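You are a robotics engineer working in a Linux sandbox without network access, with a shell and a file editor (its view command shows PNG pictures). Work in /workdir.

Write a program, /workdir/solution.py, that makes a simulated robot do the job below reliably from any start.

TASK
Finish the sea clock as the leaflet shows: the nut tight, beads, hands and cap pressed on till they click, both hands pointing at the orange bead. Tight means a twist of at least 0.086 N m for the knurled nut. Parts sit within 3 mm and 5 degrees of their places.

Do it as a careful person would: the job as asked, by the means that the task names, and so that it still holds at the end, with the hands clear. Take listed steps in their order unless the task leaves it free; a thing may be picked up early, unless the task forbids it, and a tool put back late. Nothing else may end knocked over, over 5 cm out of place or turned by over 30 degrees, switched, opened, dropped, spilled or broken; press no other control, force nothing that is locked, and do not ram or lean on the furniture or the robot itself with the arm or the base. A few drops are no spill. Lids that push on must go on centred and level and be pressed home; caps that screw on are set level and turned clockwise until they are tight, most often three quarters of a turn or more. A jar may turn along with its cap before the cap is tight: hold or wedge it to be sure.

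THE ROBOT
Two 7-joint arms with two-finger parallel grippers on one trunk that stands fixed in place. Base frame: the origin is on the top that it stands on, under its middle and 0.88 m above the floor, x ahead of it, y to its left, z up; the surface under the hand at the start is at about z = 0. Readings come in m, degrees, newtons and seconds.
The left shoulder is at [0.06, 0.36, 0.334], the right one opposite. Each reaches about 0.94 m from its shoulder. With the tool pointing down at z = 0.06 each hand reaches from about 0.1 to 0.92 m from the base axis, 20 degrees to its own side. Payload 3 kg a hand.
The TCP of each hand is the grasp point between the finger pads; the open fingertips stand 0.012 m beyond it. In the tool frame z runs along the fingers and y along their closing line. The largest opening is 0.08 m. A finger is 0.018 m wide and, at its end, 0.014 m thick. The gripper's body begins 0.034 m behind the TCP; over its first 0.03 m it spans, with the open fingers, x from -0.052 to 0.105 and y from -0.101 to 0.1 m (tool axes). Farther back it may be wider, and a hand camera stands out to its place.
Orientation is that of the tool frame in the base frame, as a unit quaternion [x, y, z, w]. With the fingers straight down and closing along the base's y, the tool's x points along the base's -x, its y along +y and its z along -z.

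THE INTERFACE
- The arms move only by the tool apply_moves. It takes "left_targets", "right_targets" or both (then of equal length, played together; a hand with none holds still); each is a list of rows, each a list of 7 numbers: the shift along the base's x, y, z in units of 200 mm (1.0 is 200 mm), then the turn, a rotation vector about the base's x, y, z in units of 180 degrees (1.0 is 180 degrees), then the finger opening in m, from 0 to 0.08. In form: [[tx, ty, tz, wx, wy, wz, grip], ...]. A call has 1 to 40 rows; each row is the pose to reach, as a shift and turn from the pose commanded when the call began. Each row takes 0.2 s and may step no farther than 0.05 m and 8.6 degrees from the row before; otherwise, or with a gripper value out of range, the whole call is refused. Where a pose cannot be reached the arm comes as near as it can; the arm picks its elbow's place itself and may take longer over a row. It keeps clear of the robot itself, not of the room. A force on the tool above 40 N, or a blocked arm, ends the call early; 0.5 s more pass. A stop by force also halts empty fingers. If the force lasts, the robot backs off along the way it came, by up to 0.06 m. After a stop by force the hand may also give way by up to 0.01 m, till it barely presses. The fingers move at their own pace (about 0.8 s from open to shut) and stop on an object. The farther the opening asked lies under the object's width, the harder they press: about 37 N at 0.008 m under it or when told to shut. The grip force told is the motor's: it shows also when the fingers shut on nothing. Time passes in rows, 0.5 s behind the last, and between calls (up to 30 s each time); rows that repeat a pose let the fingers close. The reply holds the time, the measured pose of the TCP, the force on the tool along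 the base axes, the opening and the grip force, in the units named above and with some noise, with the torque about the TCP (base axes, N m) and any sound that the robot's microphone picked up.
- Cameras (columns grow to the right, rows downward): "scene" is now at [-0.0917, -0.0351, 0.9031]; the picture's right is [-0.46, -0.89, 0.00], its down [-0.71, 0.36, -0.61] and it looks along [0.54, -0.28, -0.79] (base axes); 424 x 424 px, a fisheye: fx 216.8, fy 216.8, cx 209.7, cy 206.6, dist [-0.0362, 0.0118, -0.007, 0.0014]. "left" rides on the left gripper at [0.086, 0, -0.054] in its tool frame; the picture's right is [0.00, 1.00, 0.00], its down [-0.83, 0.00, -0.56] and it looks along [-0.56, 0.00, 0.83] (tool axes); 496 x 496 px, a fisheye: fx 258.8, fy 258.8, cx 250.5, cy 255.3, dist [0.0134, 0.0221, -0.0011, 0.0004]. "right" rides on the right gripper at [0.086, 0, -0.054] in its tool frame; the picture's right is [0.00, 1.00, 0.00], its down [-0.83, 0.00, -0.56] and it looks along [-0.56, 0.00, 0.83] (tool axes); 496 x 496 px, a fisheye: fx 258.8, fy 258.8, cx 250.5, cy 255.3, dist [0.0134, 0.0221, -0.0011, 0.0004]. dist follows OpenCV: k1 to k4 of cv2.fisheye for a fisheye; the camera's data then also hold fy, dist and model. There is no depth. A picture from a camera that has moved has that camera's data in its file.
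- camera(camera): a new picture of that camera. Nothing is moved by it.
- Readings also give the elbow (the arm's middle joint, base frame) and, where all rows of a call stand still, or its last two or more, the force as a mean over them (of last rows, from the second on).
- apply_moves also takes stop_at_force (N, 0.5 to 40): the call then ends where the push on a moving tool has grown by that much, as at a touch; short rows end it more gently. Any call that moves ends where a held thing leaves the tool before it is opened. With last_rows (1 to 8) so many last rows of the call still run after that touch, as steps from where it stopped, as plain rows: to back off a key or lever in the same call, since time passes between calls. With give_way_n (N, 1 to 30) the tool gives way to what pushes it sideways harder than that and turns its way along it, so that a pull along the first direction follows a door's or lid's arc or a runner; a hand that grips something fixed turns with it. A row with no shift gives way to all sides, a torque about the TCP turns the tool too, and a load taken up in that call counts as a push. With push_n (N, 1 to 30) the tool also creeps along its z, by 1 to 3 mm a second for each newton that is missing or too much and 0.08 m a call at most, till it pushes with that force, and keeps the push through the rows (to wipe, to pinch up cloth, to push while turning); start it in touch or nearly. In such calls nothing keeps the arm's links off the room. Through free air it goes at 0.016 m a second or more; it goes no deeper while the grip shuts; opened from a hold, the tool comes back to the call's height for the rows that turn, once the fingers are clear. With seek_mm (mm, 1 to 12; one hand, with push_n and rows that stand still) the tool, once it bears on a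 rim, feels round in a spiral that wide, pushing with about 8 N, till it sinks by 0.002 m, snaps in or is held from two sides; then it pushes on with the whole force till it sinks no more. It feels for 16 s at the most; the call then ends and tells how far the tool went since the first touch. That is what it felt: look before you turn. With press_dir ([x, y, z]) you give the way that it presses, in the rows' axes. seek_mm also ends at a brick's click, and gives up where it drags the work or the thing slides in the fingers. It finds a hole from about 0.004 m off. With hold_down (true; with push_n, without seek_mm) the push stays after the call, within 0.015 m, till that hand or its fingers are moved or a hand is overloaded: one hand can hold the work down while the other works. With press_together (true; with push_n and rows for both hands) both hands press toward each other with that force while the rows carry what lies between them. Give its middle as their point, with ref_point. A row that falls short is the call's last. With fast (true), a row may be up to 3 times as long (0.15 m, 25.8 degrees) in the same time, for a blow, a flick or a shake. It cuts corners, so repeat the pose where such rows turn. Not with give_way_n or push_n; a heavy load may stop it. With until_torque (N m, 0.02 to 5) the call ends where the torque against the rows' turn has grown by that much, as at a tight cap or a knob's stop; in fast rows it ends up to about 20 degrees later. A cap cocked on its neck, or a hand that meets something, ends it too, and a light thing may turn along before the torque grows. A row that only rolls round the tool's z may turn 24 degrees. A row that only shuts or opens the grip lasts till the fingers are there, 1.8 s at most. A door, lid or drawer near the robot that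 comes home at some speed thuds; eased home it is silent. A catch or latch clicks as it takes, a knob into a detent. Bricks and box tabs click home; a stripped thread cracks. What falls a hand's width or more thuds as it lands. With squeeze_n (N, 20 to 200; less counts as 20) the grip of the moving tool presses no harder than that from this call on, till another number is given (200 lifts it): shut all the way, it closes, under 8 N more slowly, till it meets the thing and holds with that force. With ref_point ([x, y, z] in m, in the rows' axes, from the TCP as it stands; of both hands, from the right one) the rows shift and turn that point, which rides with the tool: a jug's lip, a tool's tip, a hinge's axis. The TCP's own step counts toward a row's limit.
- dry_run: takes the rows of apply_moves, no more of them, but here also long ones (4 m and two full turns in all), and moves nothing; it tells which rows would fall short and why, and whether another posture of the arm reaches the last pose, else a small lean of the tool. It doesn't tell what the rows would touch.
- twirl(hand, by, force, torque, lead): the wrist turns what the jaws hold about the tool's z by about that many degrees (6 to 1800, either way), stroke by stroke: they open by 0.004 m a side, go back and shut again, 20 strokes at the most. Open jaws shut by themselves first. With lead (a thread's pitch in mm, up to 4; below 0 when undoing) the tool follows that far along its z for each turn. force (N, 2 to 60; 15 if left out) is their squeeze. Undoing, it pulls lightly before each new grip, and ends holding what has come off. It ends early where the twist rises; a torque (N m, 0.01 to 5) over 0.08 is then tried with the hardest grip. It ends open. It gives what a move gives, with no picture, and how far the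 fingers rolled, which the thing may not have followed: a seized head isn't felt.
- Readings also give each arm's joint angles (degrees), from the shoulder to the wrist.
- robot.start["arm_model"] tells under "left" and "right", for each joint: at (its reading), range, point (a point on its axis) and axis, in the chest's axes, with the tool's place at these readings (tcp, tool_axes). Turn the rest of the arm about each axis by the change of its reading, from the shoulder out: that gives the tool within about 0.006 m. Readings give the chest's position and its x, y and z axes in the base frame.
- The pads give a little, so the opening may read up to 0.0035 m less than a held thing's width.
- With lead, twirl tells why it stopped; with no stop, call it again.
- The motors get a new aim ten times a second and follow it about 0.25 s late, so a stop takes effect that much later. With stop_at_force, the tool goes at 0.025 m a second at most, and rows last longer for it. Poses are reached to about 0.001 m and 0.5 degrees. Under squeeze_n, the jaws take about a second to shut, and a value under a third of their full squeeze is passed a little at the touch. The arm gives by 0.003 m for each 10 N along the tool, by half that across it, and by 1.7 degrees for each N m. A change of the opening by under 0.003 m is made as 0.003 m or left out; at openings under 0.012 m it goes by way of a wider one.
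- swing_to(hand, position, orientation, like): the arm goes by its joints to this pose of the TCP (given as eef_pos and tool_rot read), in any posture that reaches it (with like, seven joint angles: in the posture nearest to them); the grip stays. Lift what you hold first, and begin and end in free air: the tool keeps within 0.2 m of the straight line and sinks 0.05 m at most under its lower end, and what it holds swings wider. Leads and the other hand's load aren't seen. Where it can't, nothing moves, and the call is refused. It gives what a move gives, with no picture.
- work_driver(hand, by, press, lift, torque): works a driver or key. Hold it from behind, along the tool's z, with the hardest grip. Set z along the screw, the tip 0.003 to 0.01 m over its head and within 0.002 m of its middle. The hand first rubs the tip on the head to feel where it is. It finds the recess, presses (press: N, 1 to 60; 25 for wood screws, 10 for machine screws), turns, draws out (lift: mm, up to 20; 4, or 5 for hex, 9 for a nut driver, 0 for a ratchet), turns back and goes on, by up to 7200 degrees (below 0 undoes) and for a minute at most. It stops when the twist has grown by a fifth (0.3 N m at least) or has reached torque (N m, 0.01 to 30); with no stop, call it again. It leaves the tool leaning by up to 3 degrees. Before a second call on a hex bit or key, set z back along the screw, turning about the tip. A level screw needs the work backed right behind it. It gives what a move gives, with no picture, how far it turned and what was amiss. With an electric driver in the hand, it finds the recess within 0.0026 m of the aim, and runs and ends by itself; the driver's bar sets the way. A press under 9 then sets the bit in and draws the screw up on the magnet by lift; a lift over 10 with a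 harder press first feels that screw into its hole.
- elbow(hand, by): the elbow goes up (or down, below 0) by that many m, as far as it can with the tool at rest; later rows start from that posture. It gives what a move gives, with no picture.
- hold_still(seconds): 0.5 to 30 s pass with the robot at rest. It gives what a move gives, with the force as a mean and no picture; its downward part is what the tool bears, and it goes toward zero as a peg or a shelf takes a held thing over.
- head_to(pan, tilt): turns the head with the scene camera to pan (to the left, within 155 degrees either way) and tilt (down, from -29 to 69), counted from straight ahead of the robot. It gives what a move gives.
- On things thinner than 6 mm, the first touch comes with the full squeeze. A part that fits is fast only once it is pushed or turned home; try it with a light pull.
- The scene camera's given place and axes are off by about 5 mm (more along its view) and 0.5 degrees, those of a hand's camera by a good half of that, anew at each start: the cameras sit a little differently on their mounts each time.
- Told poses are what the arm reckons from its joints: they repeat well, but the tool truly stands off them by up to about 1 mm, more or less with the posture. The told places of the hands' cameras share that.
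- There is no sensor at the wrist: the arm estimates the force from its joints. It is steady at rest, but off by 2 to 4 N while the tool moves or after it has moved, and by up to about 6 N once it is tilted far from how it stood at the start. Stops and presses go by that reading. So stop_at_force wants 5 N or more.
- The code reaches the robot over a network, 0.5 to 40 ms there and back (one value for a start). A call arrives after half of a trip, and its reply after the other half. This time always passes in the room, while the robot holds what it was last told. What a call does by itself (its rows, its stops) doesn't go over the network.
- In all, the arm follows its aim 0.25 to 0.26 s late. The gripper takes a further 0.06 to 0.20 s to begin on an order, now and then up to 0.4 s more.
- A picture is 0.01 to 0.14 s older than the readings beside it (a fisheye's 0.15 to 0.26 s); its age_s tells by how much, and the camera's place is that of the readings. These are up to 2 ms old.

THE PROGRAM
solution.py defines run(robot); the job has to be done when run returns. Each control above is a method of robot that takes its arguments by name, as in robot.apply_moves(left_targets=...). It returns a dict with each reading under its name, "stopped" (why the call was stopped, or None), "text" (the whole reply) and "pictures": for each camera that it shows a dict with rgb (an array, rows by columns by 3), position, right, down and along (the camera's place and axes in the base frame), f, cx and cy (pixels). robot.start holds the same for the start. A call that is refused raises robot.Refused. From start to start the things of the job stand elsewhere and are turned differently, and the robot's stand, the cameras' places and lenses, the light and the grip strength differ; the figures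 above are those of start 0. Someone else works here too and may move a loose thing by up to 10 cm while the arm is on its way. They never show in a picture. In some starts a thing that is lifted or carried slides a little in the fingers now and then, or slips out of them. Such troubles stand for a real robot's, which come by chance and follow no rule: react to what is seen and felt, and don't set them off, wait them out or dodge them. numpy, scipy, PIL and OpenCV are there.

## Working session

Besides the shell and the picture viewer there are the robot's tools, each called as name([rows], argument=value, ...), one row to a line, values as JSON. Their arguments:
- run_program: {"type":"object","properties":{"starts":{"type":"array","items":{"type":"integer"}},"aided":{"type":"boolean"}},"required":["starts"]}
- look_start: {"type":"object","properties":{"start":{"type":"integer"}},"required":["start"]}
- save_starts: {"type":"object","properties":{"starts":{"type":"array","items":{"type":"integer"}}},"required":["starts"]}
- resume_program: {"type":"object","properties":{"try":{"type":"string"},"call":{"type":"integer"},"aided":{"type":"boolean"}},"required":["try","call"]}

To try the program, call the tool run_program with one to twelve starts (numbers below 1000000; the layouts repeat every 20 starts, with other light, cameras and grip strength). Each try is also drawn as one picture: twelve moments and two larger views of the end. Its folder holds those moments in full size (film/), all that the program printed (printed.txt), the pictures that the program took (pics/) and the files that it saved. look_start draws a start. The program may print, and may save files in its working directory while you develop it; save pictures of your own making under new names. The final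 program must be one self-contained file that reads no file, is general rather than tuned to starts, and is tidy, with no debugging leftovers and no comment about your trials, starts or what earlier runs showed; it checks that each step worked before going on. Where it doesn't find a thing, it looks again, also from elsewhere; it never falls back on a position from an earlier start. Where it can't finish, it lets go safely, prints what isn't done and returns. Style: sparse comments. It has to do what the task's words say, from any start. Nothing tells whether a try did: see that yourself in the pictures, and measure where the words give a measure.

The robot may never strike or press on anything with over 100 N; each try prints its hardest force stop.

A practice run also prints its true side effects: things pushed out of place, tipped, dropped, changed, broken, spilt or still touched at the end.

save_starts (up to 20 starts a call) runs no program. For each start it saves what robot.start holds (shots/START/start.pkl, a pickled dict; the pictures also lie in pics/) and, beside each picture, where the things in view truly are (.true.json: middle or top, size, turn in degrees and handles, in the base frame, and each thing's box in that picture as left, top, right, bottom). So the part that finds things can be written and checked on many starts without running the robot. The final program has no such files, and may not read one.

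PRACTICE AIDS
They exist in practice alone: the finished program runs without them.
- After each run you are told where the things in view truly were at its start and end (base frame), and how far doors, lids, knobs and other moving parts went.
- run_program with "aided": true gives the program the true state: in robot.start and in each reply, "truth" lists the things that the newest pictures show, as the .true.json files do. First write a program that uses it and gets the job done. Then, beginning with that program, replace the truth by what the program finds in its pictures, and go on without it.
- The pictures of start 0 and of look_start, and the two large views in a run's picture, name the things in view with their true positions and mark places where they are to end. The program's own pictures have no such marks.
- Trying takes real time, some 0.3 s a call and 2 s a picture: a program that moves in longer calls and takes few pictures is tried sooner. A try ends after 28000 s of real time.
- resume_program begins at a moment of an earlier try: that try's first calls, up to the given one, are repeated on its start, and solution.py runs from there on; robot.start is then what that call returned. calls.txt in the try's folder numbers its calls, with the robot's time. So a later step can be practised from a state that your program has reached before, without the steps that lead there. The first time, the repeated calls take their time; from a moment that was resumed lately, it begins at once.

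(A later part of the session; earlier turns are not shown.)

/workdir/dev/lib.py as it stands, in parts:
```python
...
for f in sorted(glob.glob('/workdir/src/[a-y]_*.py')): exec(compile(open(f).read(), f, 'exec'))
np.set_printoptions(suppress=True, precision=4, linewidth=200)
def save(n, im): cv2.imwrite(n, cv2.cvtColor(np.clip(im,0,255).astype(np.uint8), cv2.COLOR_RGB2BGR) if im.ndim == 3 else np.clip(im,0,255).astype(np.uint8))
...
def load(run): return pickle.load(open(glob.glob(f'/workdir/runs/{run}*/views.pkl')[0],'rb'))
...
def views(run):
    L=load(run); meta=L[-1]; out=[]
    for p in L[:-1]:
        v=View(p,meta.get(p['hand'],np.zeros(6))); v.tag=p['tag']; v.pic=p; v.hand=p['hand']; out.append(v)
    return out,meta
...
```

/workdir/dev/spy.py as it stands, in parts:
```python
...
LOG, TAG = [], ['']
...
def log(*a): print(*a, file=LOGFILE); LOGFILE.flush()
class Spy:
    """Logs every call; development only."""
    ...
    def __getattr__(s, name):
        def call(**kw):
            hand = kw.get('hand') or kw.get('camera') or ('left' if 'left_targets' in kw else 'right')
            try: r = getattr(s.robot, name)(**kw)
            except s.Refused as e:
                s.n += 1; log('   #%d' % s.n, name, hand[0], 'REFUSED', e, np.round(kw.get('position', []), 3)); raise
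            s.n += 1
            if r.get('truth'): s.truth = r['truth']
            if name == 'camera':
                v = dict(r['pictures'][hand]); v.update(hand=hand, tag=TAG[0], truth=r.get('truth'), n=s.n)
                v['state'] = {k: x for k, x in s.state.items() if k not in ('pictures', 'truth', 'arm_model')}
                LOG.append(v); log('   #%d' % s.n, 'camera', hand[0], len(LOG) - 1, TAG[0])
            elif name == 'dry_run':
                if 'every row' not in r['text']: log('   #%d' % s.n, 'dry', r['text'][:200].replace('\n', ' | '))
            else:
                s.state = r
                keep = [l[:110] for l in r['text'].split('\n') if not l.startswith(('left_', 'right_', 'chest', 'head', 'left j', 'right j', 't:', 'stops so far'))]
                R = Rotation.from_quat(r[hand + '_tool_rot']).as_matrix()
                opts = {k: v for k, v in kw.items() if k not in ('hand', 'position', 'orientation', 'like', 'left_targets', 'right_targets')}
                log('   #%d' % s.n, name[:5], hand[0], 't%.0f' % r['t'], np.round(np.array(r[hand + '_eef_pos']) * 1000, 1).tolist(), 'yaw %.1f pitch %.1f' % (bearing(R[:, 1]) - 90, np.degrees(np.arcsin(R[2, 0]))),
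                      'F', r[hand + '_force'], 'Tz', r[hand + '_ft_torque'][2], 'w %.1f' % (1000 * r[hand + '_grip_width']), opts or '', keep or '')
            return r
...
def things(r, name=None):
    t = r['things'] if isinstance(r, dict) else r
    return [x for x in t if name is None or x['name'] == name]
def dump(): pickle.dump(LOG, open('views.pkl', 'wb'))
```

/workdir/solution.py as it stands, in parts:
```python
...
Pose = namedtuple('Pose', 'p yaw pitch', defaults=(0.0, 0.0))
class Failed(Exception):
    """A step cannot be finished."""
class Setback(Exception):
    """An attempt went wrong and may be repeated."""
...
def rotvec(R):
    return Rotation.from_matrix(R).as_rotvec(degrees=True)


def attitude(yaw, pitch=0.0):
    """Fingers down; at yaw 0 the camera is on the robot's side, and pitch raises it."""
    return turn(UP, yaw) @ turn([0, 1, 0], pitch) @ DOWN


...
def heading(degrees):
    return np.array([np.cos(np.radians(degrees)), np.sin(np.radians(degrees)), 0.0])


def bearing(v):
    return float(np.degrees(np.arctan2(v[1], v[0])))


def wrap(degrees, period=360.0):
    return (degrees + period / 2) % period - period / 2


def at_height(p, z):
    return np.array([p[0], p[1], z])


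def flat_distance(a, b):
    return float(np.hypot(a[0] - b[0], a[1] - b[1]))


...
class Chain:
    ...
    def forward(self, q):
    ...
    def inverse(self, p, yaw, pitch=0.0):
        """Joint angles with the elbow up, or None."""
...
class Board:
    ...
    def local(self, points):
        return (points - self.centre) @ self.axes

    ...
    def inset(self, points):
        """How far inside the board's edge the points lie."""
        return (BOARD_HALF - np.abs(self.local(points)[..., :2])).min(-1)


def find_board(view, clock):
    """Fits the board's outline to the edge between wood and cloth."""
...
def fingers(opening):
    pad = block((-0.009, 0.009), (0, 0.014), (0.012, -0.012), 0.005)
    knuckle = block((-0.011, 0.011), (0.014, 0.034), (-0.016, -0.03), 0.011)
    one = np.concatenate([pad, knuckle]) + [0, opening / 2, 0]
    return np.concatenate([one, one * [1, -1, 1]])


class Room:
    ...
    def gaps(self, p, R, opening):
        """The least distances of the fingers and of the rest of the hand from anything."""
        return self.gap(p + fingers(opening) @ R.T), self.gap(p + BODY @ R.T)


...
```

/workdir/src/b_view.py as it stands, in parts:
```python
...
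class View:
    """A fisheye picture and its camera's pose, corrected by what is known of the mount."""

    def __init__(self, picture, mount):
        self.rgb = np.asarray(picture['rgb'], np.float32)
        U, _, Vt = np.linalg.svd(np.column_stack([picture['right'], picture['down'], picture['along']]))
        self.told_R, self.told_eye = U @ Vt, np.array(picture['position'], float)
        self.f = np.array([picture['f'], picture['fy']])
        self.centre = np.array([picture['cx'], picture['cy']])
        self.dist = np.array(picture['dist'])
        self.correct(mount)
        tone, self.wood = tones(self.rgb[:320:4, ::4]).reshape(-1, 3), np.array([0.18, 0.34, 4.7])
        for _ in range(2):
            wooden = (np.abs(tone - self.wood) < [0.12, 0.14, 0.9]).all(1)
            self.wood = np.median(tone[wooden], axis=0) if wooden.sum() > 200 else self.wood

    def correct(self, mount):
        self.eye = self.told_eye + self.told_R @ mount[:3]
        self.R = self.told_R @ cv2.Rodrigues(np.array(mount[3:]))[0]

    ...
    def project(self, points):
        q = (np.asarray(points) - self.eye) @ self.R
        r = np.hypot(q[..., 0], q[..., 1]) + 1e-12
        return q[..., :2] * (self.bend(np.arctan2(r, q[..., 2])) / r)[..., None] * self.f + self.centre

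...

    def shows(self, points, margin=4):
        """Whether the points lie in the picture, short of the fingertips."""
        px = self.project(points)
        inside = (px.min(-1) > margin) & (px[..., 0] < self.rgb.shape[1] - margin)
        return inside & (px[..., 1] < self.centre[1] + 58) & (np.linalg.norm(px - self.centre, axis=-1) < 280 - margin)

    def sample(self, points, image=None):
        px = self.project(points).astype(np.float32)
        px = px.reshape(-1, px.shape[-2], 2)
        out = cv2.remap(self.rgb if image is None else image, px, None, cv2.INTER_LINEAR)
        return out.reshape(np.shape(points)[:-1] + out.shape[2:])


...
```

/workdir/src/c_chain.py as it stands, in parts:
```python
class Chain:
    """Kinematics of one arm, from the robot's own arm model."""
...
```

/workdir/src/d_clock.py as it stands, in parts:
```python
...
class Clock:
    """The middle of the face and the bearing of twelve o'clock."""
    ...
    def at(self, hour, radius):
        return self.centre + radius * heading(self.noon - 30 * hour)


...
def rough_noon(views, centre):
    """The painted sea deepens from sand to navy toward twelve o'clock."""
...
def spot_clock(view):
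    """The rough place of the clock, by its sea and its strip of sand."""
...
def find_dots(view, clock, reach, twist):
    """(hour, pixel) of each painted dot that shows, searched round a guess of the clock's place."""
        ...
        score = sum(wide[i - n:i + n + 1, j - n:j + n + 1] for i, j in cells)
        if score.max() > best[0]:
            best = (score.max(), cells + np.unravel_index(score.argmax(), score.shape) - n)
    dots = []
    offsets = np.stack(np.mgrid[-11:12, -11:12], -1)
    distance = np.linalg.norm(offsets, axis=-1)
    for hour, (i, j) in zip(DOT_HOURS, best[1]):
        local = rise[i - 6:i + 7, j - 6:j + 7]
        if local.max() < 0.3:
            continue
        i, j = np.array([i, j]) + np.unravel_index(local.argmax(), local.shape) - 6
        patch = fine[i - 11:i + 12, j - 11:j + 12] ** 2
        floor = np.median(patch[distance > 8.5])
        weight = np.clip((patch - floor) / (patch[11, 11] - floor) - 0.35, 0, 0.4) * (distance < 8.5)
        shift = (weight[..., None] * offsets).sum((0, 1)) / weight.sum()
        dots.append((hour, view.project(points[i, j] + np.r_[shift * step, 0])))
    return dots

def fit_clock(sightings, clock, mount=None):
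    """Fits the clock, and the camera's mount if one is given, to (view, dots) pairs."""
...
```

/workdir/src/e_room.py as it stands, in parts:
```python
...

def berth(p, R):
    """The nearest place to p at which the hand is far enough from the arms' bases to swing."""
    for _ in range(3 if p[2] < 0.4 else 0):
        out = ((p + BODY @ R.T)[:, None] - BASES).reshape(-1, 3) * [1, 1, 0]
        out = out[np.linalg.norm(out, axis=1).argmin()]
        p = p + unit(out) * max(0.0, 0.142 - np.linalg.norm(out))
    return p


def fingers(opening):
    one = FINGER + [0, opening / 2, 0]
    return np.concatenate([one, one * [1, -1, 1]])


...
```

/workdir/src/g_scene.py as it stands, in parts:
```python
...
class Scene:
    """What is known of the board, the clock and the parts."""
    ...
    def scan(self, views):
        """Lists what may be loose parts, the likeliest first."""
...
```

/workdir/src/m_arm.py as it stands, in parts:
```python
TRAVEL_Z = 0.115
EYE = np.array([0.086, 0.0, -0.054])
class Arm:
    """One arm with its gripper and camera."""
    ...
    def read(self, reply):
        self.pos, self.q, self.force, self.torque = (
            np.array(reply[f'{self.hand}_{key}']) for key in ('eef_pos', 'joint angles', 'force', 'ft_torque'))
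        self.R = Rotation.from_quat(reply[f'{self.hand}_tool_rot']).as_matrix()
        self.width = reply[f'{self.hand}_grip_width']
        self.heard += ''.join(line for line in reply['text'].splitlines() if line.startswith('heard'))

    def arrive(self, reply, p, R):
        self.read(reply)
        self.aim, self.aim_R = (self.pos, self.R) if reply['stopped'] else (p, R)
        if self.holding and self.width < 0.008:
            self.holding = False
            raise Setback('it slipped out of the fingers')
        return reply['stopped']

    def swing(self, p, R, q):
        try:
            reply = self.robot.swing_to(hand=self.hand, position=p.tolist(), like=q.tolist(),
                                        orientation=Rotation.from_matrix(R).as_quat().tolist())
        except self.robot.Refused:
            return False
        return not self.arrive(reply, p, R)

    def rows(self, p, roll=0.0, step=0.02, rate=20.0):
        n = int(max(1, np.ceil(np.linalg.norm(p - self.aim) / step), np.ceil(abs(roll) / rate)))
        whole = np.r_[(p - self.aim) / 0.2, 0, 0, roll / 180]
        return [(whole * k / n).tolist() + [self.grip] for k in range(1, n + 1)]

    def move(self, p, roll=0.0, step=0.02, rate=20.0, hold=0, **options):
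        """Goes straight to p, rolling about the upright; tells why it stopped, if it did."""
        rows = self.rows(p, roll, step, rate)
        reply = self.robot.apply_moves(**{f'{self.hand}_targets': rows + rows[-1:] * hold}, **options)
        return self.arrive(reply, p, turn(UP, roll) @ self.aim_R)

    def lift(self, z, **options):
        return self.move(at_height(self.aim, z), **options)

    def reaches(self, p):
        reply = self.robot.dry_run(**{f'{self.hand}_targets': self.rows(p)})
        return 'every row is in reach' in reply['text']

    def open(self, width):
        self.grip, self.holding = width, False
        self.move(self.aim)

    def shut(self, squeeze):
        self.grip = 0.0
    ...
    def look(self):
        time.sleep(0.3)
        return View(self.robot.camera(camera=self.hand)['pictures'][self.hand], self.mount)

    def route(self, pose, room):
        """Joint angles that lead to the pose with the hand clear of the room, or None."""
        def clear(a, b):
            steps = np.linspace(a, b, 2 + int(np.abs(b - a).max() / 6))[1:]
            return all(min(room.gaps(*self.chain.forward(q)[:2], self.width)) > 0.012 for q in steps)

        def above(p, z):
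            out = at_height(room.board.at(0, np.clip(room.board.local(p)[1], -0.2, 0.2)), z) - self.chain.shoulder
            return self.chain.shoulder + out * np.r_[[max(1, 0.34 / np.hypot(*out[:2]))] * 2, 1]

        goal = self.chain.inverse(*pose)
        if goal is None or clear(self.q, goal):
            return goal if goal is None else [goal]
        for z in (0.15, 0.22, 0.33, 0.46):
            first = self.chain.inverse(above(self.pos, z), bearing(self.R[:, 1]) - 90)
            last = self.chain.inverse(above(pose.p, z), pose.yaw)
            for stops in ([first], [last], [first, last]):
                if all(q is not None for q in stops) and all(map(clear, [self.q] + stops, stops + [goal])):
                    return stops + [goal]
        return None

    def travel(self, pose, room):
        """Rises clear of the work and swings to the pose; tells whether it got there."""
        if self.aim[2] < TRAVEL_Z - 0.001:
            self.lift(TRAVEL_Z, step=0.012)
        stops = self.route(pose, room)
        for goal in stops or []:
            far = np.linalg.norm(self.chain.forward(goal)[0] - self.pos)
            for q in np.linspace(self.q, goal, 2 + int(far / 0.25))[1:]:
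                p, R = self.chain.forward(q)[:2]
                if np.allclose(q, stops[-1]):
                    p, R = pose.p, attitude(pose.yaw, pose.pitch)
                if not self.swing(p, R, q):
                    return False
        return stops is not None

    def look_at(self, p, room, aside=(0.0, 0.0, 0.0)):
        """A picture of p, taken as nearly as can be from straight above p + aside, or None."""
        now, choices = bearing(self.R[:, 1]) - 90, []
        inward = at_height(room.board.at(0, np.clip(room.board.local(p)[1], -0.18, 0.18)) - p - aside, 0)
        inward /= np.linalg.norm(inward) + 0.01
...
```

```bash
cd /workdir; python - <<'E'
s=open('src/b_view.py').read()
s=s.replace('''    def __init__(self, picture, mount):
        self.rgb''','''    def __init__(self, picture, mount, hidden=()):
        self.rgb''')
s=s.replace('''        self.correct(mount)
        tone,''','''        self.correct(mount)
        rows, columns = np.indices(self.rgb.shape[:2])
        free = np.uint8((np.hypot(columns - self.centre[0], rows - self.centre[1]) < 280) & (rows < self.centre[1] + 140))
        for points in hidden:
            cv2.fillConvexPoly(free, cv2.convexHull(np.int32(self.project(points))), 0)
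        self.free = cv2.erode(free, np.ones((17, 17)), borderValue=0)
        tone,''')
a=s.index('    def shows(self'); b=s.index('    def sample(self')
s=s[:a]+'''    def shows(self, points):
        """Whether the points lie in the picture, clear of the hand."""
        column, row = np.moveaxis(np.clip(self.project(points), 0, len(self.free) - 1).astype(int), -1, 0)
        return self.free[row, column] > 0

'''+s[b:]
open('src/b_view.py','w').write(s)

s=open('src/m_arm.py').read()
s=s.replace('''        return View(self.robot.camera(camera=self.hand)['pictures'][self.hand], self.mount)
''','''        picture = self.robot.camera(camera=self.hand)['pictures'][self.hand]
        hidden = self.pos + fingers(self.width) @ self.R.T
        return View(picture, self.mount, [hidden] if self.holding else np.split(hidden, 2))
''')
a=s.index('    def arrive('); b=s.index('    def swing(')
s=s[:a]+'''    def arrive(self, reply, p, R):
        self.read(reply)
        self.aim, self.aim_R = (self.pos, self.R) if reply['stopped'] else (p, R)
        if self.holding and (self.width < 0.008 or 'left the tool' in (reply['stopped'] or '')):
            self.holding = False
            raise Setback('it slipped out of the fingers')
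        return reply['stopped']

'''+s[b:]
a=s.index('    def route(')
s=s[:a]+'''    def route(self, pose, room):
        """Joint angles that lead to the pose with the hand clear of the room, or None."""
        def free(q):
            p, R = self.chain.forward(q)[:2]
            return min(room.gaps(p, R, self.width)) > 0.01 and flat_distance(berth(p, R), p) < 0.012

        def clear(a, b):
            return all(map(free, np.linspace(a, b, 2 + int(np.abs(b - a).max() / 6))[1:]))

        def above(p, z):
            out = at_height(room.board.at(0, np.clip(room.board.local(p)[1], -0.2, 0.2)), z) - self.chain.shoulder
            return self.chain.shoulder + out * np.r_[[max(1, 0.34 / np.hypot(*out[:2]))] * 2, 1]

        goal = self.chain.inverse(*pose)
        if goal is None or clear(self.q, goal):
            return goal if goal is None else [goal]
        for z in (0.15, 0.22, 0.33, 0.46):
            first = self.chain.inverse(above(self.pos, z), bearing(self.R[:, 1]) - 90)
            last = self.chain.inverse(above(pose.p, z), pose.yaw)
            for stops in ([first], [last], [first, last]):
                if all(q is not None for q in stops) and all(map(clear, [self.q] + stops, stops + [goal])):
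                    return stops + [goal]
        return None

    def travel(self, pose, room):
        """Rises clear of the work and swings to the pose; tells whether it got there."""
        if self.aim[2] < TRAVEL_Z - 0.001:
            self.lift(TRAVEL_Z, step=0.012)
        if flat_distance(berth(self.aim, self.aim_R), self.aim) > 0.004:
            self.move(berth(self.aim, self.aim_R))
        R = attitude(pose.yaw, pose.pitch)
        stage = pose._replace(p=berth(pose.p, R))
        stops = self.route(stage, room)
        for goal in stops or []:
            far = np.linalg.norm(self.chain.forward(goal)[0] - self.pos)
            for q in np.linspace(self.q, goal, 2 + int(far / 0.25))[1:]:
                if not self.swing(*((stage.p, R) if np.allclose(q, stops[-1]) else self.chain.forward(q)[:2]), q):
                    return False
        if stops and flat_distance(stage.p, pose.p) > 0:
            return self.reaches(pose.p) and not self.move(pose.p)
        return bool(stops)

    def can_be(self, pose, room, opening, finger_gap, body_gap):
        """Whether the hand fits at the pose and can come down to it from the height of travel."""
        R = attitude(pose.yaw, pose.pitch)
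        above = at_height(pose.p, max(pose.p[2], TRAVEL_Z))
        return (all(np.array(room.gaps(pose.p, R, opening)) > [finger_gap, body_gap])
                and all(self.chain.inverse(p, pose.yaw, pose.pitch) is not None for p in (pose.p, berth(above, R))))

    def look_from(self, poses, room):
        """A picture from the first of the poses that can be reached, or None."""
        for pose in poses:
            if self.can_be(pose, room, self.width, 0.014, 0.014) and self.travel(pose, room):
                return self.look()
        return None

    def look_at(self, p, room, aside=(0.0, 0.0, 0.0)):
        """A picture of p, taken as nearly as can be from straight above p + aside, or None."""
        now, choices = bearing(self.R[:, 1]) - 90, []
        inward = at_height(room.board.at(0, np.clip(room.board.local(p)[1], -0.18, 0.18)) - p - aside, 0)
        inward /= np.linalg.norm(inward) + 0.01
        for pull, yaw, pitch in product((0.0, 0.02, 0.04, 0.07, 0.1), range(0, 360, 15), (0, 20)):
            R = attitude(yaw, pitch)
            tcp = at_height(p + aside + pull * inward - R @ EYE, TRAVEL_Z)
            x, y, z = (p - tcp) @ R - EYE
            if -0.85 < x / z < 0.15 and abs(y / z) < 0.8 and flat_distance(berth(tcp, R), tcp) == 0:
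                choices.append((pull + abs(wrap(yaw - now)) / 2e4 + pitch / 4e3, Pose(tcp, yaw, pitch)))
        return self.look_from([pose for _, pose in sorted(choices, key=lambda choice: choice[0])], room)
'''
open('src/m_arm.py','w').write(s)

s=open('src/d_clock.py').read()
s=s.replace('''        if local.max() < 0.3:
''','''        if local.max() < 0.3 or not view.shows(points[i, j]):
''')
open('src/d_clock.py','w').write(s)
E
cat > src/p_eyes.py <<'E'


class Watch:
    """Chooses the working arm and keeps the scene up to date with its camera."""

    def __init__(self, robot):
        self.arms = [Arm(robot, 'right'), Arm(robot, 'left')]
        self.arm, self.scene = self.arms[0], None

    def begin(self):
        for arm in self.arms:
            arm.move(arm.aim + [-0.03, 0, 0.06])
            arm.move(np.array([0.3, arm.aim[1], arm.aim[2] + 0.04]), step=0.03)
        idle = self.arms[1]
        idle.swing(idle.rest.p, attitude(0), idle.chain.inverse(*idle.rest))
        clock, view = self.overlook()
        board = find_board(view, clock)
        if board is None:
            raise Failed('the board was not found')
        self.scene = Scene(board, clock)
        self.calibrate()
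        view.correct(self.arm.mount)
        self.scene.board = find_board(view, self.scene.clock) or board

    def overlook(self):
        """Looks for the clock from high up."""
        arm = self.arm
        for y in (0.0, 0.08, -0.08, 0.15, -0.15):
            for _ in range(2):
                p = np.array([0.3, y, 0.3])
                q = arm.chain.inverse(p, 0, 25)
                if q is None or not arm.swing(p, attitude(0, 25), q):
                    break
                view = arm.look()
                clock = spot_clock(view)
                if clock is None:
                    break
                y, before = np.clip(clock.centre[1], -0.15, 0.15), y
                if abs(y - before) < 0.1:
                    return clock, view
        raise Failed('the clock was not found')

    def calibrate(self):
        """Finds how the camera sits on the hand, from the clock's dots as they show from all round."""
        arm, scene = self.arm, self.scene
        centre, out = scene.clock.centre, bearing(scene.clock.centre - arm.chain.shoulder)
        views = []
        for roll, pitch in ((-60, 0), (-15, 30), (20, 0), (60, 30), (100, 0), (180, 0)):
            yaw = out + arm.chain.sense * roll
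            p = at_height(centre, TRAVEL_Z + pitch / 2000) + pitch / 1500 * heading(yaw)
            views.append(arm.look_from([Pose(p + k * heading(out), yaw, pitch) for k in (0, 0.03, 0.06, 0.09)], scene.room()))
        views = [view for view in views if view]
        clock, mount = Clock(centre, rough_noon(views, centre)), arm.mount
        for reach, twist in ((0.012, 12), (0.006, 4), (0.002, 1.5)):
            sightings = [(view, find_dots(view, clock, reach, twist)) for view in views]
            sightings = [(view, dots) for view, dots in sightings if len(dots) > 1]
            if len(sightings) < 3:
                raise Setback('too little of the clock showed')
            clock, mount, misses = fit_clock(sightings, clock, mount)
        log('CALIB', arm.hand, np.round(clock.centre * 1000, 2), round(clock.noon, 2), np.round(mount[:3] * 1000, 2), np.round(np.degrees(mount[3:]), 2), len(views), len(misses), np.round(np.median(misses), 2))
        if (misses < 0.8).sum() < 16:
            raise Setback('the clock did not show clearly')
        scene.clock, arm.mount, arm.calibrated = clock, mount, True

    def use(self, arm):
        if arm is not self.arm:
            if not self.arm.travel(self.arm.rest, self.scene.room()):
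                raise Failed(f'the {self.arm.hand} arm cannot make way')
            self.arm = arm
        if not arm.calibrated:
            self.calibrate()

    def by_turns(self):
        return sorted(self.arms, key=lambda arm: arm is not self.arm)

    def survey(self, shift=0.0):
        """Pictures the board and the cloth round it from a zigzag of places, and lists the parts."""
        board, room, views = self.scene.board, self.scene.room(), []
        spots = [(0.0 if k % 2 else 0.05, y) for k, y in enumerate(np.linspace(-0.26, 0.26, 11) + shift)]
        for arm in self.by_turns():
            for x, y in spots[::1 if self.arm.aim[1] < board.centre[1] else -1]:
                poses = [Pose(board.at(x + dx, y, 0.135), 0, pitch + more)
                         for pitch in [0 if x else 20] for more, dx in ((0, 0), (10, 0.01), (10, 0.03))]
                if any(arm.can_be(pose, room, 0.08, 0.014, 0.014) for pose in poses):
                    self.use(arm)
                    arm.open(0.08)
                    views.append(arm.look_from(poses, room))
                    spots.remove((x, y))
        self.scene.scan([view for view in views if view])
E
python - <<'E'
s=open('/workdir/src/m_arm.py').read()
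s=s.replace('''    def open(self, width):
        self.grip, self.holding = width, False
        self.move(self.aim)
''','''    def open(self, width):
        changed, self.grip, self.holding = width != self.grip, width, False
        if changed:
            self.move(self.aim)
''')
open('/workdir/src/m_arm.py','w').write(s)
s=open('/workdir/dev/spy.py').read()
s=s.replace("v.update(hand=hand, tag=TAG[0], truth=r.get('truth'), n=s.n)","v.update(hand=hand, tag=TAG[0], truth=r.get('truth'), n=s.n); v['rgb'] = np.asarray(v['rgb'], np.uint8)")
open('/workdir/dev/spy.py','w').write(s)
s=open('/workdir/dev/lib.py').read()
s=s.replace("        v=View(p,meta.get(p['hand'],np.zeros(6)));","        st=p['state']; h=p['hand']; hid=np.array(st[h+'_eef_pos'])+fingers(st[h+'_grip_width'])@Rotation.from_quat(st[h+'_tool_rot']).as_matrix().T\n        v=View(p,meta.get(p['hand'],np.zeros(6)),np.split(hid,2));")
s=s.replace("np.set_printoptions","def log(*a): pass\nnp.set_printoptions")
open('/workdir/dev/lib.py','w').write(s)
E
cat > dev/ex20.py <<'E'
def run(robot):
    robot = Spy(robot)
    W = Watch(robot)
    Scene.scan = lambda self, views: None
    META = {}
    try:
        TAG[0] = 'begin'; W.begin()
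        TAG[0] = 'row'; W.survey()
        known = {}
        for t in [t for v in LOG for t in things(v['truth'])] + things(robot.start['truth']):
            if any(k in t['name'] for k in ('washer', 'knurled', ' hand', 'spindle cap', 'bead')): known[(t['name'], tuple(t['centre']))] = t
        META['known'] = list(known.values())
        board = W.scene.board
        for t in sorted(known.values(), key=lambda t: -t['centre'][1]):
            c = np.array(t['centre'])
            if 'hand' in t['name']: c = c - heading(t['yaw'] + 90) * (t['size'][1] / 2 - 0.008)
            odd = t['tilt'] != 0 or t['foot_top_z'][0] < 0.008 or board.inset(c) < 0.008
            if odd or t['name'] in ('short hand',):
                for arm in W.by_turns():
                    W.use(arm)
                    TAG[0] = t['name'] + ' top'
                    if arm.look_at(c, W.scene.room()) is None: continue
                    az = bearing(board.centre - c)
                    for d in (az + 50, az - 50) if odd else ():
                        TAG[0] = t['name'] + ' side'
                        if arm.look_at(c, W.scene.room(), 0.075 * heading(d)) is None: print('no view')
                    break
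    finally:
        META.update({a.hand: a.mount for a in W.arms}); META['board'] = (W.scene.board.centre, W.scene.board.yaw); META['clock_right'] = (W.scene.clock.centre, W.scene.clock.noon)
        LOG.append(dict(tag='meta', **META)); dump()
E
cat src/[a-y]_*.py dev/spy.py dev/ex20.py > solution.py; python -c "import solution"
```

```text
(no output)
```

run_program(starts=[10,16], aided=true)

```text
start 10: the program crashed; ended at 59 s after 54 calls; force stops 0; side effects: none; picture: runs/026_start10/film.png
truly, at the start (base frame, m): clock face middle [0.257, 0.307, 0.041], turned 93.0 degrees; washer middle [0.353, 0.425, 0.019], turned -90.0 degrees; knurled nut middle [0.297, 0.425, 0.014], turned -90.0 degrees; short hand middle [0.202, 0.153, 0.014], turned -67.0 degrees; long hand middle [0.291, 0.103, 0.014], turned 151.0 degrees; spindle cap middle [0.222, 0.051, 0.015], turned 11.0 degrees; orange hour bead middle [0.368, 0.559, 0.015], turned 77.0 degrees; white hour bead middle [0.34, 0.508, 0.015], turned 34.0 degrees; white hour bead middle [0.171, 0.57, 0.007], turned 126.0 degrees; white hour bead middle [0.279, 0.512, 0.015], turned 64.0 degrees; resin stirrer head middle [0.397, 0.75, 0.299], slid to 0.0 (shut 0.0, open 0.11); sea clock leaflet middle [0.517, 0.227, 0.133], turned -88.0 degrees; resin stirrer paddle middle [0.348, 0.75, 0.184], turned to 0.0 degrees (shut 0.0, open 360.0); ultraviolet lamp middle [0.418, -0.12, 0.048], turned -90.0 degrees; paint shaker rubber cup middle [0.453, 0.53, 0.082], slid to -0.0 (shut 0.0, open 0.004); resin stirrer plug middle [0.673, 0.65, 0.24], turned -90.0 degrees
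truly, at the end (base frame, m): clock face middle [0.257, 0.307, 0.041], turned 93.0 degrees; washer middle [0.353, 0.425, 0.019], turned -90.0 degrees; knurled nut middle [0.297, 0.425, 0.014], turned -90.0 degrees; short hand middle [0.202, 0.153, 0.014], turned -67.0 degrees; long hand middle [0.291, 0.103, 0.014], turned 151.0 degrees; spindle cap middle [0.222, 0.051, 0.015], turned 11.0 degrees; orange hour bead middle [0.368, 0.559, 0.015], turned 77.0 degrees; white hour bead middle [0.34, 0.508, 0.015], turned 34.0 degrees; white hour bead middle [0.171, 0.57, 0.007], turned 126.0 degrees; white hour bead middle [0.279, 0.512, 0.015], turned 64.0 degrees; clock making board middle [0.285, 0.29, 0.011], turned -90.0 degrees; sea clock leaflet middle [0.517, 0.227, 0.133], turned -88.0 degrees; paint shaker rubber cup middle [0.453, 0.53, 0.082], slid to -0.0 (shut 0.0, open 0.004); paint shaker middle [0.453, 0.53, 0.035], turned -90.0 degrees; ink bottle middle [0.566, -0.193, 0.578], turned -91.0 degrees; ink bottle middle [0.567, -0.145, 0.578], turned -112.0 degrees
truly, parts that move: resin stirrer head slides from 0 (shut) to 110 (open) mm: 0 at the start, 0 to 0 on the way, 0 at the end; resin stirrer paddle turns from 0 (shut) to 360 (open) degrees: 0 at the start, 0 to 0 on the way, 0 at the end; paint shaker rubber cup slides from 0 (shut) to 4 (open) mm: -0 at the start, -0 to -0 on the way, -0 at the end; ultraviolet lamp start button slides from 0 (shut) to 3 (open) mm: -0 at the start, -0 to -0 on the way, -0 at the end; ultraviolet lamp tray slides from 0 (shut) to 130 (open) mm: 0 at the start, 0 to 0 on the way, 0 at the end; resin stirrer power switch turns from 0 (shut) to 40 (open) degrees: -0 at the start, -0 to -0 on the way, -0 at the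 end
Traceback (most recent call last):
  File "solution.py", line 948, in run
    TAG[0] = 'row'; W.survey()
                    ~~~~~~~~^^
  File "solution.py", line 898, in survey
    self.use(arm)
    ~~~~~~~~^^^^^
  File "solution.py", line 884, in use
    self.calibrate()
    ~~~~~~~~~~~~~~^^
  File "solution.py", line 871, in calibrate
    raise Setback('too little of the clock showed')
<run_path>.Setback: too little of the clock showed

start 16: the program ran to its end; ended at 66 s after 51 calls; force stops 0; side effects: none; picture: runs/026_start16/film.png
truly, at the start (base frame, m): clock face middle [0.289, -0.01, 0.041], turned -90.0 degrees; washer middle [0.353, 0.125, 0.019], turned -90.0 degrees; knurled nut middle [0.276, 0.155, 0.014], turned -55.0 degrees; short hand middle [0.216, -0.178, 0.014], turned 136.0 degrees; long hand middle [0.319, -0.208, 0.014], turned -95.0 degrees; spindle cap middle [0.281, -0.266, 0.015], turned 151.0 degrees; orange hour bead middle [0.372, 0.234, 0.015], turned 163.0 degrees; white hour bead middle [0.334, 0.177, 0.015], turned 76.0 degrees; white hour bead middle [0.21, 0.27, 0.015], turned 96.0 degrees; white hour bead middle [0.17, 0.225, 0.007], turned 83.0 degrees; resin stirrer head middle [0.396, 0.45, 0.299], slid to 0.0 (shut 0.0, open 0.11); resin stirrer paddle middle [0.348, 0.45, 0.184], turned to 0.0 degrees (shut 0.0, open 360.0); sea clock leaflet middle [0.514, -0.071, 0.133], turned -87.0 degrees; paint shaker rubber cup middle [0.453, 0.23, 0.082], slid to -0.0 (shut 0.0, open 0.004); resin stirrer power switch middle [0.399, 0.398, 0.035], turned to -0.0 degrees (shut 0.0, open 40.0); ink bottle middle [0.567, -0.252, 0.578], turned -100.0 degrees
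truly, at the end (base frame, m): clock face middle [0.289, -0.01, 0.041], turned -90.0 degrees; washer middle [0.353, 0.125, 0.019], turned -90.0 degrees; knurled nut middle [0.276, 0.155, 0.014], turned -55.0 degrees; short hand middle [0.216, -0.178, 0.014], turned 136.0 degrees; long hand middle [0.319, -0.208, 0.014], turned -95.0 degrees; spindle cap middle [0.281, -0.266, 0.015], turned 151.0 degrees; orange hour bead middle [0.372, 0.234, 0.015], turned 163.0 degrees; white hour bead middle [0.334, 0.177, 0.015], turned 76.0 degrees; white hour bead middle [0.21, 0.27, 0.015], turned 96.0 degrees; white hour bead middle [0.17, 0.225, 0.007], turned 83.0 degrees; clock making board middle [0.285, -0.01, 0.011], turned -90.0 degrees; sea clock leaflet middle [0.514, -0.071, 0.133], turned -87.0 degrees; ultraviolet lamp tray middle [0.375, -0.42, 0.019], slid to 0.0 (shut 0.0, open 0.13); ultraviolet lamp middle [0.418, -0.42, 0.048], turned -90.0 degrees; resin stirrer head middle [0.396, 0.45, 0.299], slid to 0.0 (shut 0.0, open 0.11); paint shaker rubber cup middle [0.453, 0.23, 0.082], slid to -0.0 (shut 0.0, open 0.004)
truly, parts that move: resin stirrer head slides from 0 (shut) to 110 (open) mm: 0 at the start, 0 to 0 on the way, 0 at the end; resin stirrer paddle turns from 0 (shut) to 360 (open) degrees: 0 at the start, 0 to 0 on the way, 0 at the end; paint shaker rubber cup slides from 0 (shut) to 4 (open) mm: -0 at the start, -0 to -0 on the way, -0 at the end; resin stirrer power switch turns from 0 (shut) to 40 (open) degrees: -0 at the start, -0 to -0 on the way, -0 at the end; ultraviolet lamp tray slides from 0 (shut) to 130 (open) mm: 0 at the start, 0 to 0 on the way, 0 at the end; ultraviolet lamp start button slides from 0 (shut) to 3 (open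) mm: -0 at the start, -0 to -0 on the way, -0 at the end; resin bench first stack first drawer slides from 0 (shut) to 380 (open) mm: 0 at the start, 0 to 0 on the way, 0 at the end
```

```bash
cd /workdir; cut -c1-200 runs/026_start10/log.txt | tail -42
```

```text
   #12 apply r t14 [254.7, 306.6, 114.9] yaw 13.6 pitch -0.1 F [3.8, -0.4, 1.4] Tz 0.11 w 80.0  
   #13 camera r 2 begin
   #14 apply r t15 [280.6, 286.7, 114.8] yaw 13.7 pitch -0.0 F [2.1, 1.1, -2.0] Tz 0.04 w 80.0  
   #15 swing r t18 [305.1, 366.6, 114.7] yaw -266.2 pitch -0.0 F [1.2, -2.4, -0.9] Tz -0.03 w 80.0  
   #17 apply r t19 [271.8, 364.0, 115.2] yaw -266.3 pitch 0.0 F [4.6, -0.5, -1.7] Tz 0.04 w 80.0  
   #18 camera r 3 begin
   #19 apply r t20 [305.2, 366.4, 115.1] yaw -266.4 pitch -0.0 F [1.1, 0.2, 0.6] Tz 0.11 w 80.0  
   #20 swing r t22 [282.3, 306.3, 149.7] yaw -186.1 pitch -0.0 F [2.6, 1.0, -2.2] Tz 0.03 w 80.0  
   #21 swing_to r REFUSED it found no way there; nothing moved [0.256 0.306 0.115]
   #22 swing_to r REFUSED it found no way there; nothing moved [0.263 0.335 0.115]
   #23 swing_to r REFUSED it found no way there; nothing moved [0.272 0.364 0.115]
   #24 swing r t24 [280.4, 393.1, 114.8] yaw -186.2 pitch -0.0 F [1.8, -1.6, 2.1] Tz 0.15 w 80.0  
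   #25 camera r 4 begin
   #26 swing r t27 [302.7, 399.4, 114.9] yaw -106.3 pitch 0.1 F [2.4, 0.4, -1.0] Tz 0.15 w 80.0  
   #28 apply r t28 [280.5, 392.7, 116.1] yaw -106.3 pitch 0.1 F [2.2, -0.2, 0.2] Tz 0.02 w 80.0  
   #29 camera r 5 begin
CALIB right [256.63 306.98  35.29] 183.65 [-1.1  -0.82 -1.5 ] [-0.45  0.25 -0.36] 4 27 0.17
   #30 apply r t30 [302.9, 399.8, 115.0] yaw -106.3 pitch -0.0 F [-0.2, -0.7, -0.3] Tz 0.01 w 80.0  
   #31 swing r t37 [333.1, 342.5, 134.6] yaw 0.1 pitch -0.2 F [2.3, -0.2, -0.5] Tz 0.01 w 80.0  
   #32 camera r 6 row
   #33 swing r t38 [283.4, 290.2, 135.2] yaw -0.1 pitch 20.0 F [3.7, -0.4, 0.2] Tz -0.04 w 80.0  
   #34 camera r 7 row
   #35 swing r t40 [333.2, 238.4, 135.3] yaw -0.2 pitch -0.1 F [2.2, 1.4, 0.0] Tz 0.06 w 80.0  
   #36 camera r 8 row
   #37 swing r t41 [283.7, 186.3, 135.0] yaw -0.0 pitch 19.8 F [2.2, 0.3, -0.8] Tz 0.05 w 80.0  
   #38 camera r 9 row
   #39 swing r t43 [334.0, 134.2, 134.9] yaw 0.2 pitch 0.0 F [1.1, 0.9, -0.5] Tz 0.13 w 80.0  
   #40 camera r 10 row
   #41 swing r t44 [284.2, 82.1, 135.0] yaw -0.2 pitch 19.7 F [3.1, 0.1, 1.0] Tz -0.01 w 80.0  
   #42 camera r 11 row
   #43 swing r t46 [334.6, 30.3, 135.1] yaw 0.1 pitch 0.1 F [1.2, 0.5, 0.7] Tz 0.0 w 80.0  
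   #44 camera r 12 row
   #45 swing r t48 [283.7, 90.5, 329.9] yaw 0.1 pitch 0.1 F [2.7, -1.7, -1.0] Tz 0.14 w 80.0  
   #46 swing r t50 [389.5, -58.2, 446.8] yaw 0.2 pitch -0.2 F [1.1, -0.2, -0.5] Tz 0.01 w 80.0  
   #47 swing r t51 [392.3, -229.7, 546.6] yaw -0.2 pitch -0.2 F [0.2, 0.4, -2.1] Tz 0.05 w 80.0  
   #48 swing r t52 [300.0, -360.0, 620.2] yaw -0.0 pitch -0.1 F [2.4, 1.9, -2.1] Tz 0.08 w 80.0  
   #49 swing l t54 [414.1, 319.0, 423.9] yaw -0.1 pitch 0.2 F [1.6, -0.8, 1.5] Tz -0.02 w 80.0  
   #50 swing l t56 [390.6, 281.2, 220.3] yaw 0.0 pitch 0.0 F [-1.4, 0.0, 1.7] Tz 0.05 w 80.0  
   #51 swing l t57 [276.6, 307.0, 129.4] yaw -0.3 pitch 29.9 F [-0.2, 0.6, 1.3] Tz 0.09 w 80.0  
   #52 camera l 13 row
   #53 swing l t58 [290.9, 279.5, 129.7] yaw -75.5 pitch 30.2 F [-0.8, 0.5, 0.6] Tz -0.03 w 80.0  
   #54 camera l 14 row
```

```bash
cd /workdir; cat > /tmp/t.py <<'E'
exec(open('/workdir/dev/lib.py').read())
st=pickle.load(open('/workdir/shots/0/start.pkl','rb'))
c=Chain(st,'left')
for z in (0.024,0.06,0.09,0.115,0.135):
  for pitch in (0,10,20,30,45):
    ok=[r for r in np.arange(0.1,0.9,0.005) if c.inverse(np.array([0.06+r,0.36,z]),0,pitch) is not None]
    print(z,pitch,round(ok[0],3),round(ok[-1],3),end=' | ')
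  print()
t=time.time()
for k in range(100): c.inverse(np.array([0.3,0.1,0.1]),k,0)
print((time.time()-t)/100)
t=time.time()
for k in range(100): c.inverse(np.array([0.2,0.3,0.1]),k,0)
print((time.time()-t)/100); print(c.low,c.high)
E
python /tmp/t.py
```

```text
0.024 0 0.285 0.8 | 0.024 10 0.255 0.76 | 0.024 20 0.22 0.725 | 0.024 30 0.18 0.685 | 0.024 45 0.115 0.625 | 
0.06 0 0.3 0.8 | 0.06 10 0.265 0.765 | 0.06 20 0.23 0.725 | 0.06 30 0.19 0.69 | 0.06 45 0.13 0.63 | 
0.09 0 0.31 0.805 | 0.09 10 0.275 0.765 | 0.09 20 0.235 0.73 | 0.09 30 0.195 0.69 | 0.09 45 0.135 0.63 | 
0.115 0 0.31 0.805 | 0.115 10 0.275 0.77 | 0.115 20 0.235 0.73 | 0.115 30 0.195 0.69 | 0.115 45 0.14 0.635 | 
0.135 0 0.31 0.805 | 0.135 10 0.275 0.77 | 0.135 20 0.235 0.73 | 0.135 30 0.195 0.69 | 0.135 45 0.14 0.635 | 
0.003476066589355469
0.007382926940917969
[-164.  -99. -164.    6. -164.  -33. -209.] [164.  99. 164. 174. 164. 179. 119.]
```

```bash
cd /workdir; python - <<'E'
s=open('src/e_room.py').read()
a=s.index('def berth('); b=s.index('def fingers(')
s=s[:a]+s[b:]
open('src/e_room.py','w').write(s)
s=open('src/m_arm.py').read()
a=s.index('    def swing('); b=s.index('    def rows(')
s=s[:a]+'''    def swing(self, p, R, q):
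        """Goes by the joints to a pose near the angles q; where that is declined, by rows along the same path."""
        try:
            reply = self.robot.swing_to(hand=self.hand, position=p.tolist(), like=q.tolist(),
                                        orientation=Rotation.from_matrix(R).as_quat().tolist())
        except self.robot.Refused:
            path = [self.chain.forward(x)[:2] for x in np.linspace(self.q, q, 33)[1:-1]] + [(p, R)]
            rows = [[*(a - self.aim) / 0.2, *rotvec(A @ self.aim_R.T) / 180, self.grip] for a, A in path]
            if not self.can_follow(rows):
                return False
            reply = self.robot.apply_moves(**{f'{self.hand}_targets': rows})
        return not self.arrive(reply, p, R)

'''+s[b:]
a=s.index('    def reaches('); b=s.index('    def open(')
s=s[:a]+'''    def can_follow(self, rows):
        return 'every row is in reach' in self.robot.dry_run(**{f'{self.hand}_targets': rows})['text']

'''+s[b:]
a=s.index('    def route('); b=s.index('        def above(')
s=s[:a]+'''    def route(self, pose, room):
        """Joint angles that lead to the pose with the hand clear of the room, or None."""
        def gap(q):
            return min(room.gaps(*self.chain.forward(q)[:2], self.width))

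        def clear(a, b):
            least = min(0.012, gap(a) - 0.001, gap(b) - 0.001)
            return least > 0 and all(gap(q) > least for q in np.linspace(a, b, 2 + int(np.abs(b - a).max() / 6)))

'''+s[b:]
a=s.index('    def travel('); b=s.index('    def look_from(')
s=s[:a]+'''    def travel(self, pose, room):
        """Rises clear of the work and swings to the pose; tells whether it got there."""
        if self.aim[2] < TRAVEL_Z - 0.001:
            self.lift(TRAVEL_Z, step=0.012)
        stops = self.route(pose, room)
        for goal in stops or []:
            legs = max(np.linalg.norm(self.chain.forward(goal)[0] - self.pos) / 0.3, np.abs(goal - self.q).max() / 130)
            for q in np.linspace(self.q, goal, 2 + int(legs))[1:]:
                last = np.allclose(q, stops[-1])
                if not self.swing(*((pose.p, attitude(*pose[1:])) if last else self.chain.forward(q)[:2]), q):
                    return False
        return bool(stops)

    def can_be(self, pose, room, opening, finger_gap, body_gap):
        """Whether the hand fits at the pose and can come down to it from the height of travel."""
        return (all(np.array(room.gaps(pose.p, attitude(*pose[1:]), opening)) > [finger_gap, body_gap])
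                and all(self.chain.inverse(at_height(pose.p, z), *pose[1:]) is not None
                        for z in {pose.p[2], max(pose.p[2], TRAVEL_Z)}))

'''+s[b:]
s=s.replace(" and flat_distance(berth(tcp, R), tcp) == 0:",":")
open('src/m_arm.py','w').write(s)
s=open('src/p_eyes.py').read()
s=s.replace("for k in (0, 0.03, 0.06, 0.09)], scene.room()))","for k in np.arange(0, 0.13, 0.02)], scene.room()))")
open('src/p_eyes.py','w').write(s)
E
cat src/[a-y]_*.py dev/spy.py dev/ex20.py > solution.py; python -c "import solution"
```

```text
(no output)
```

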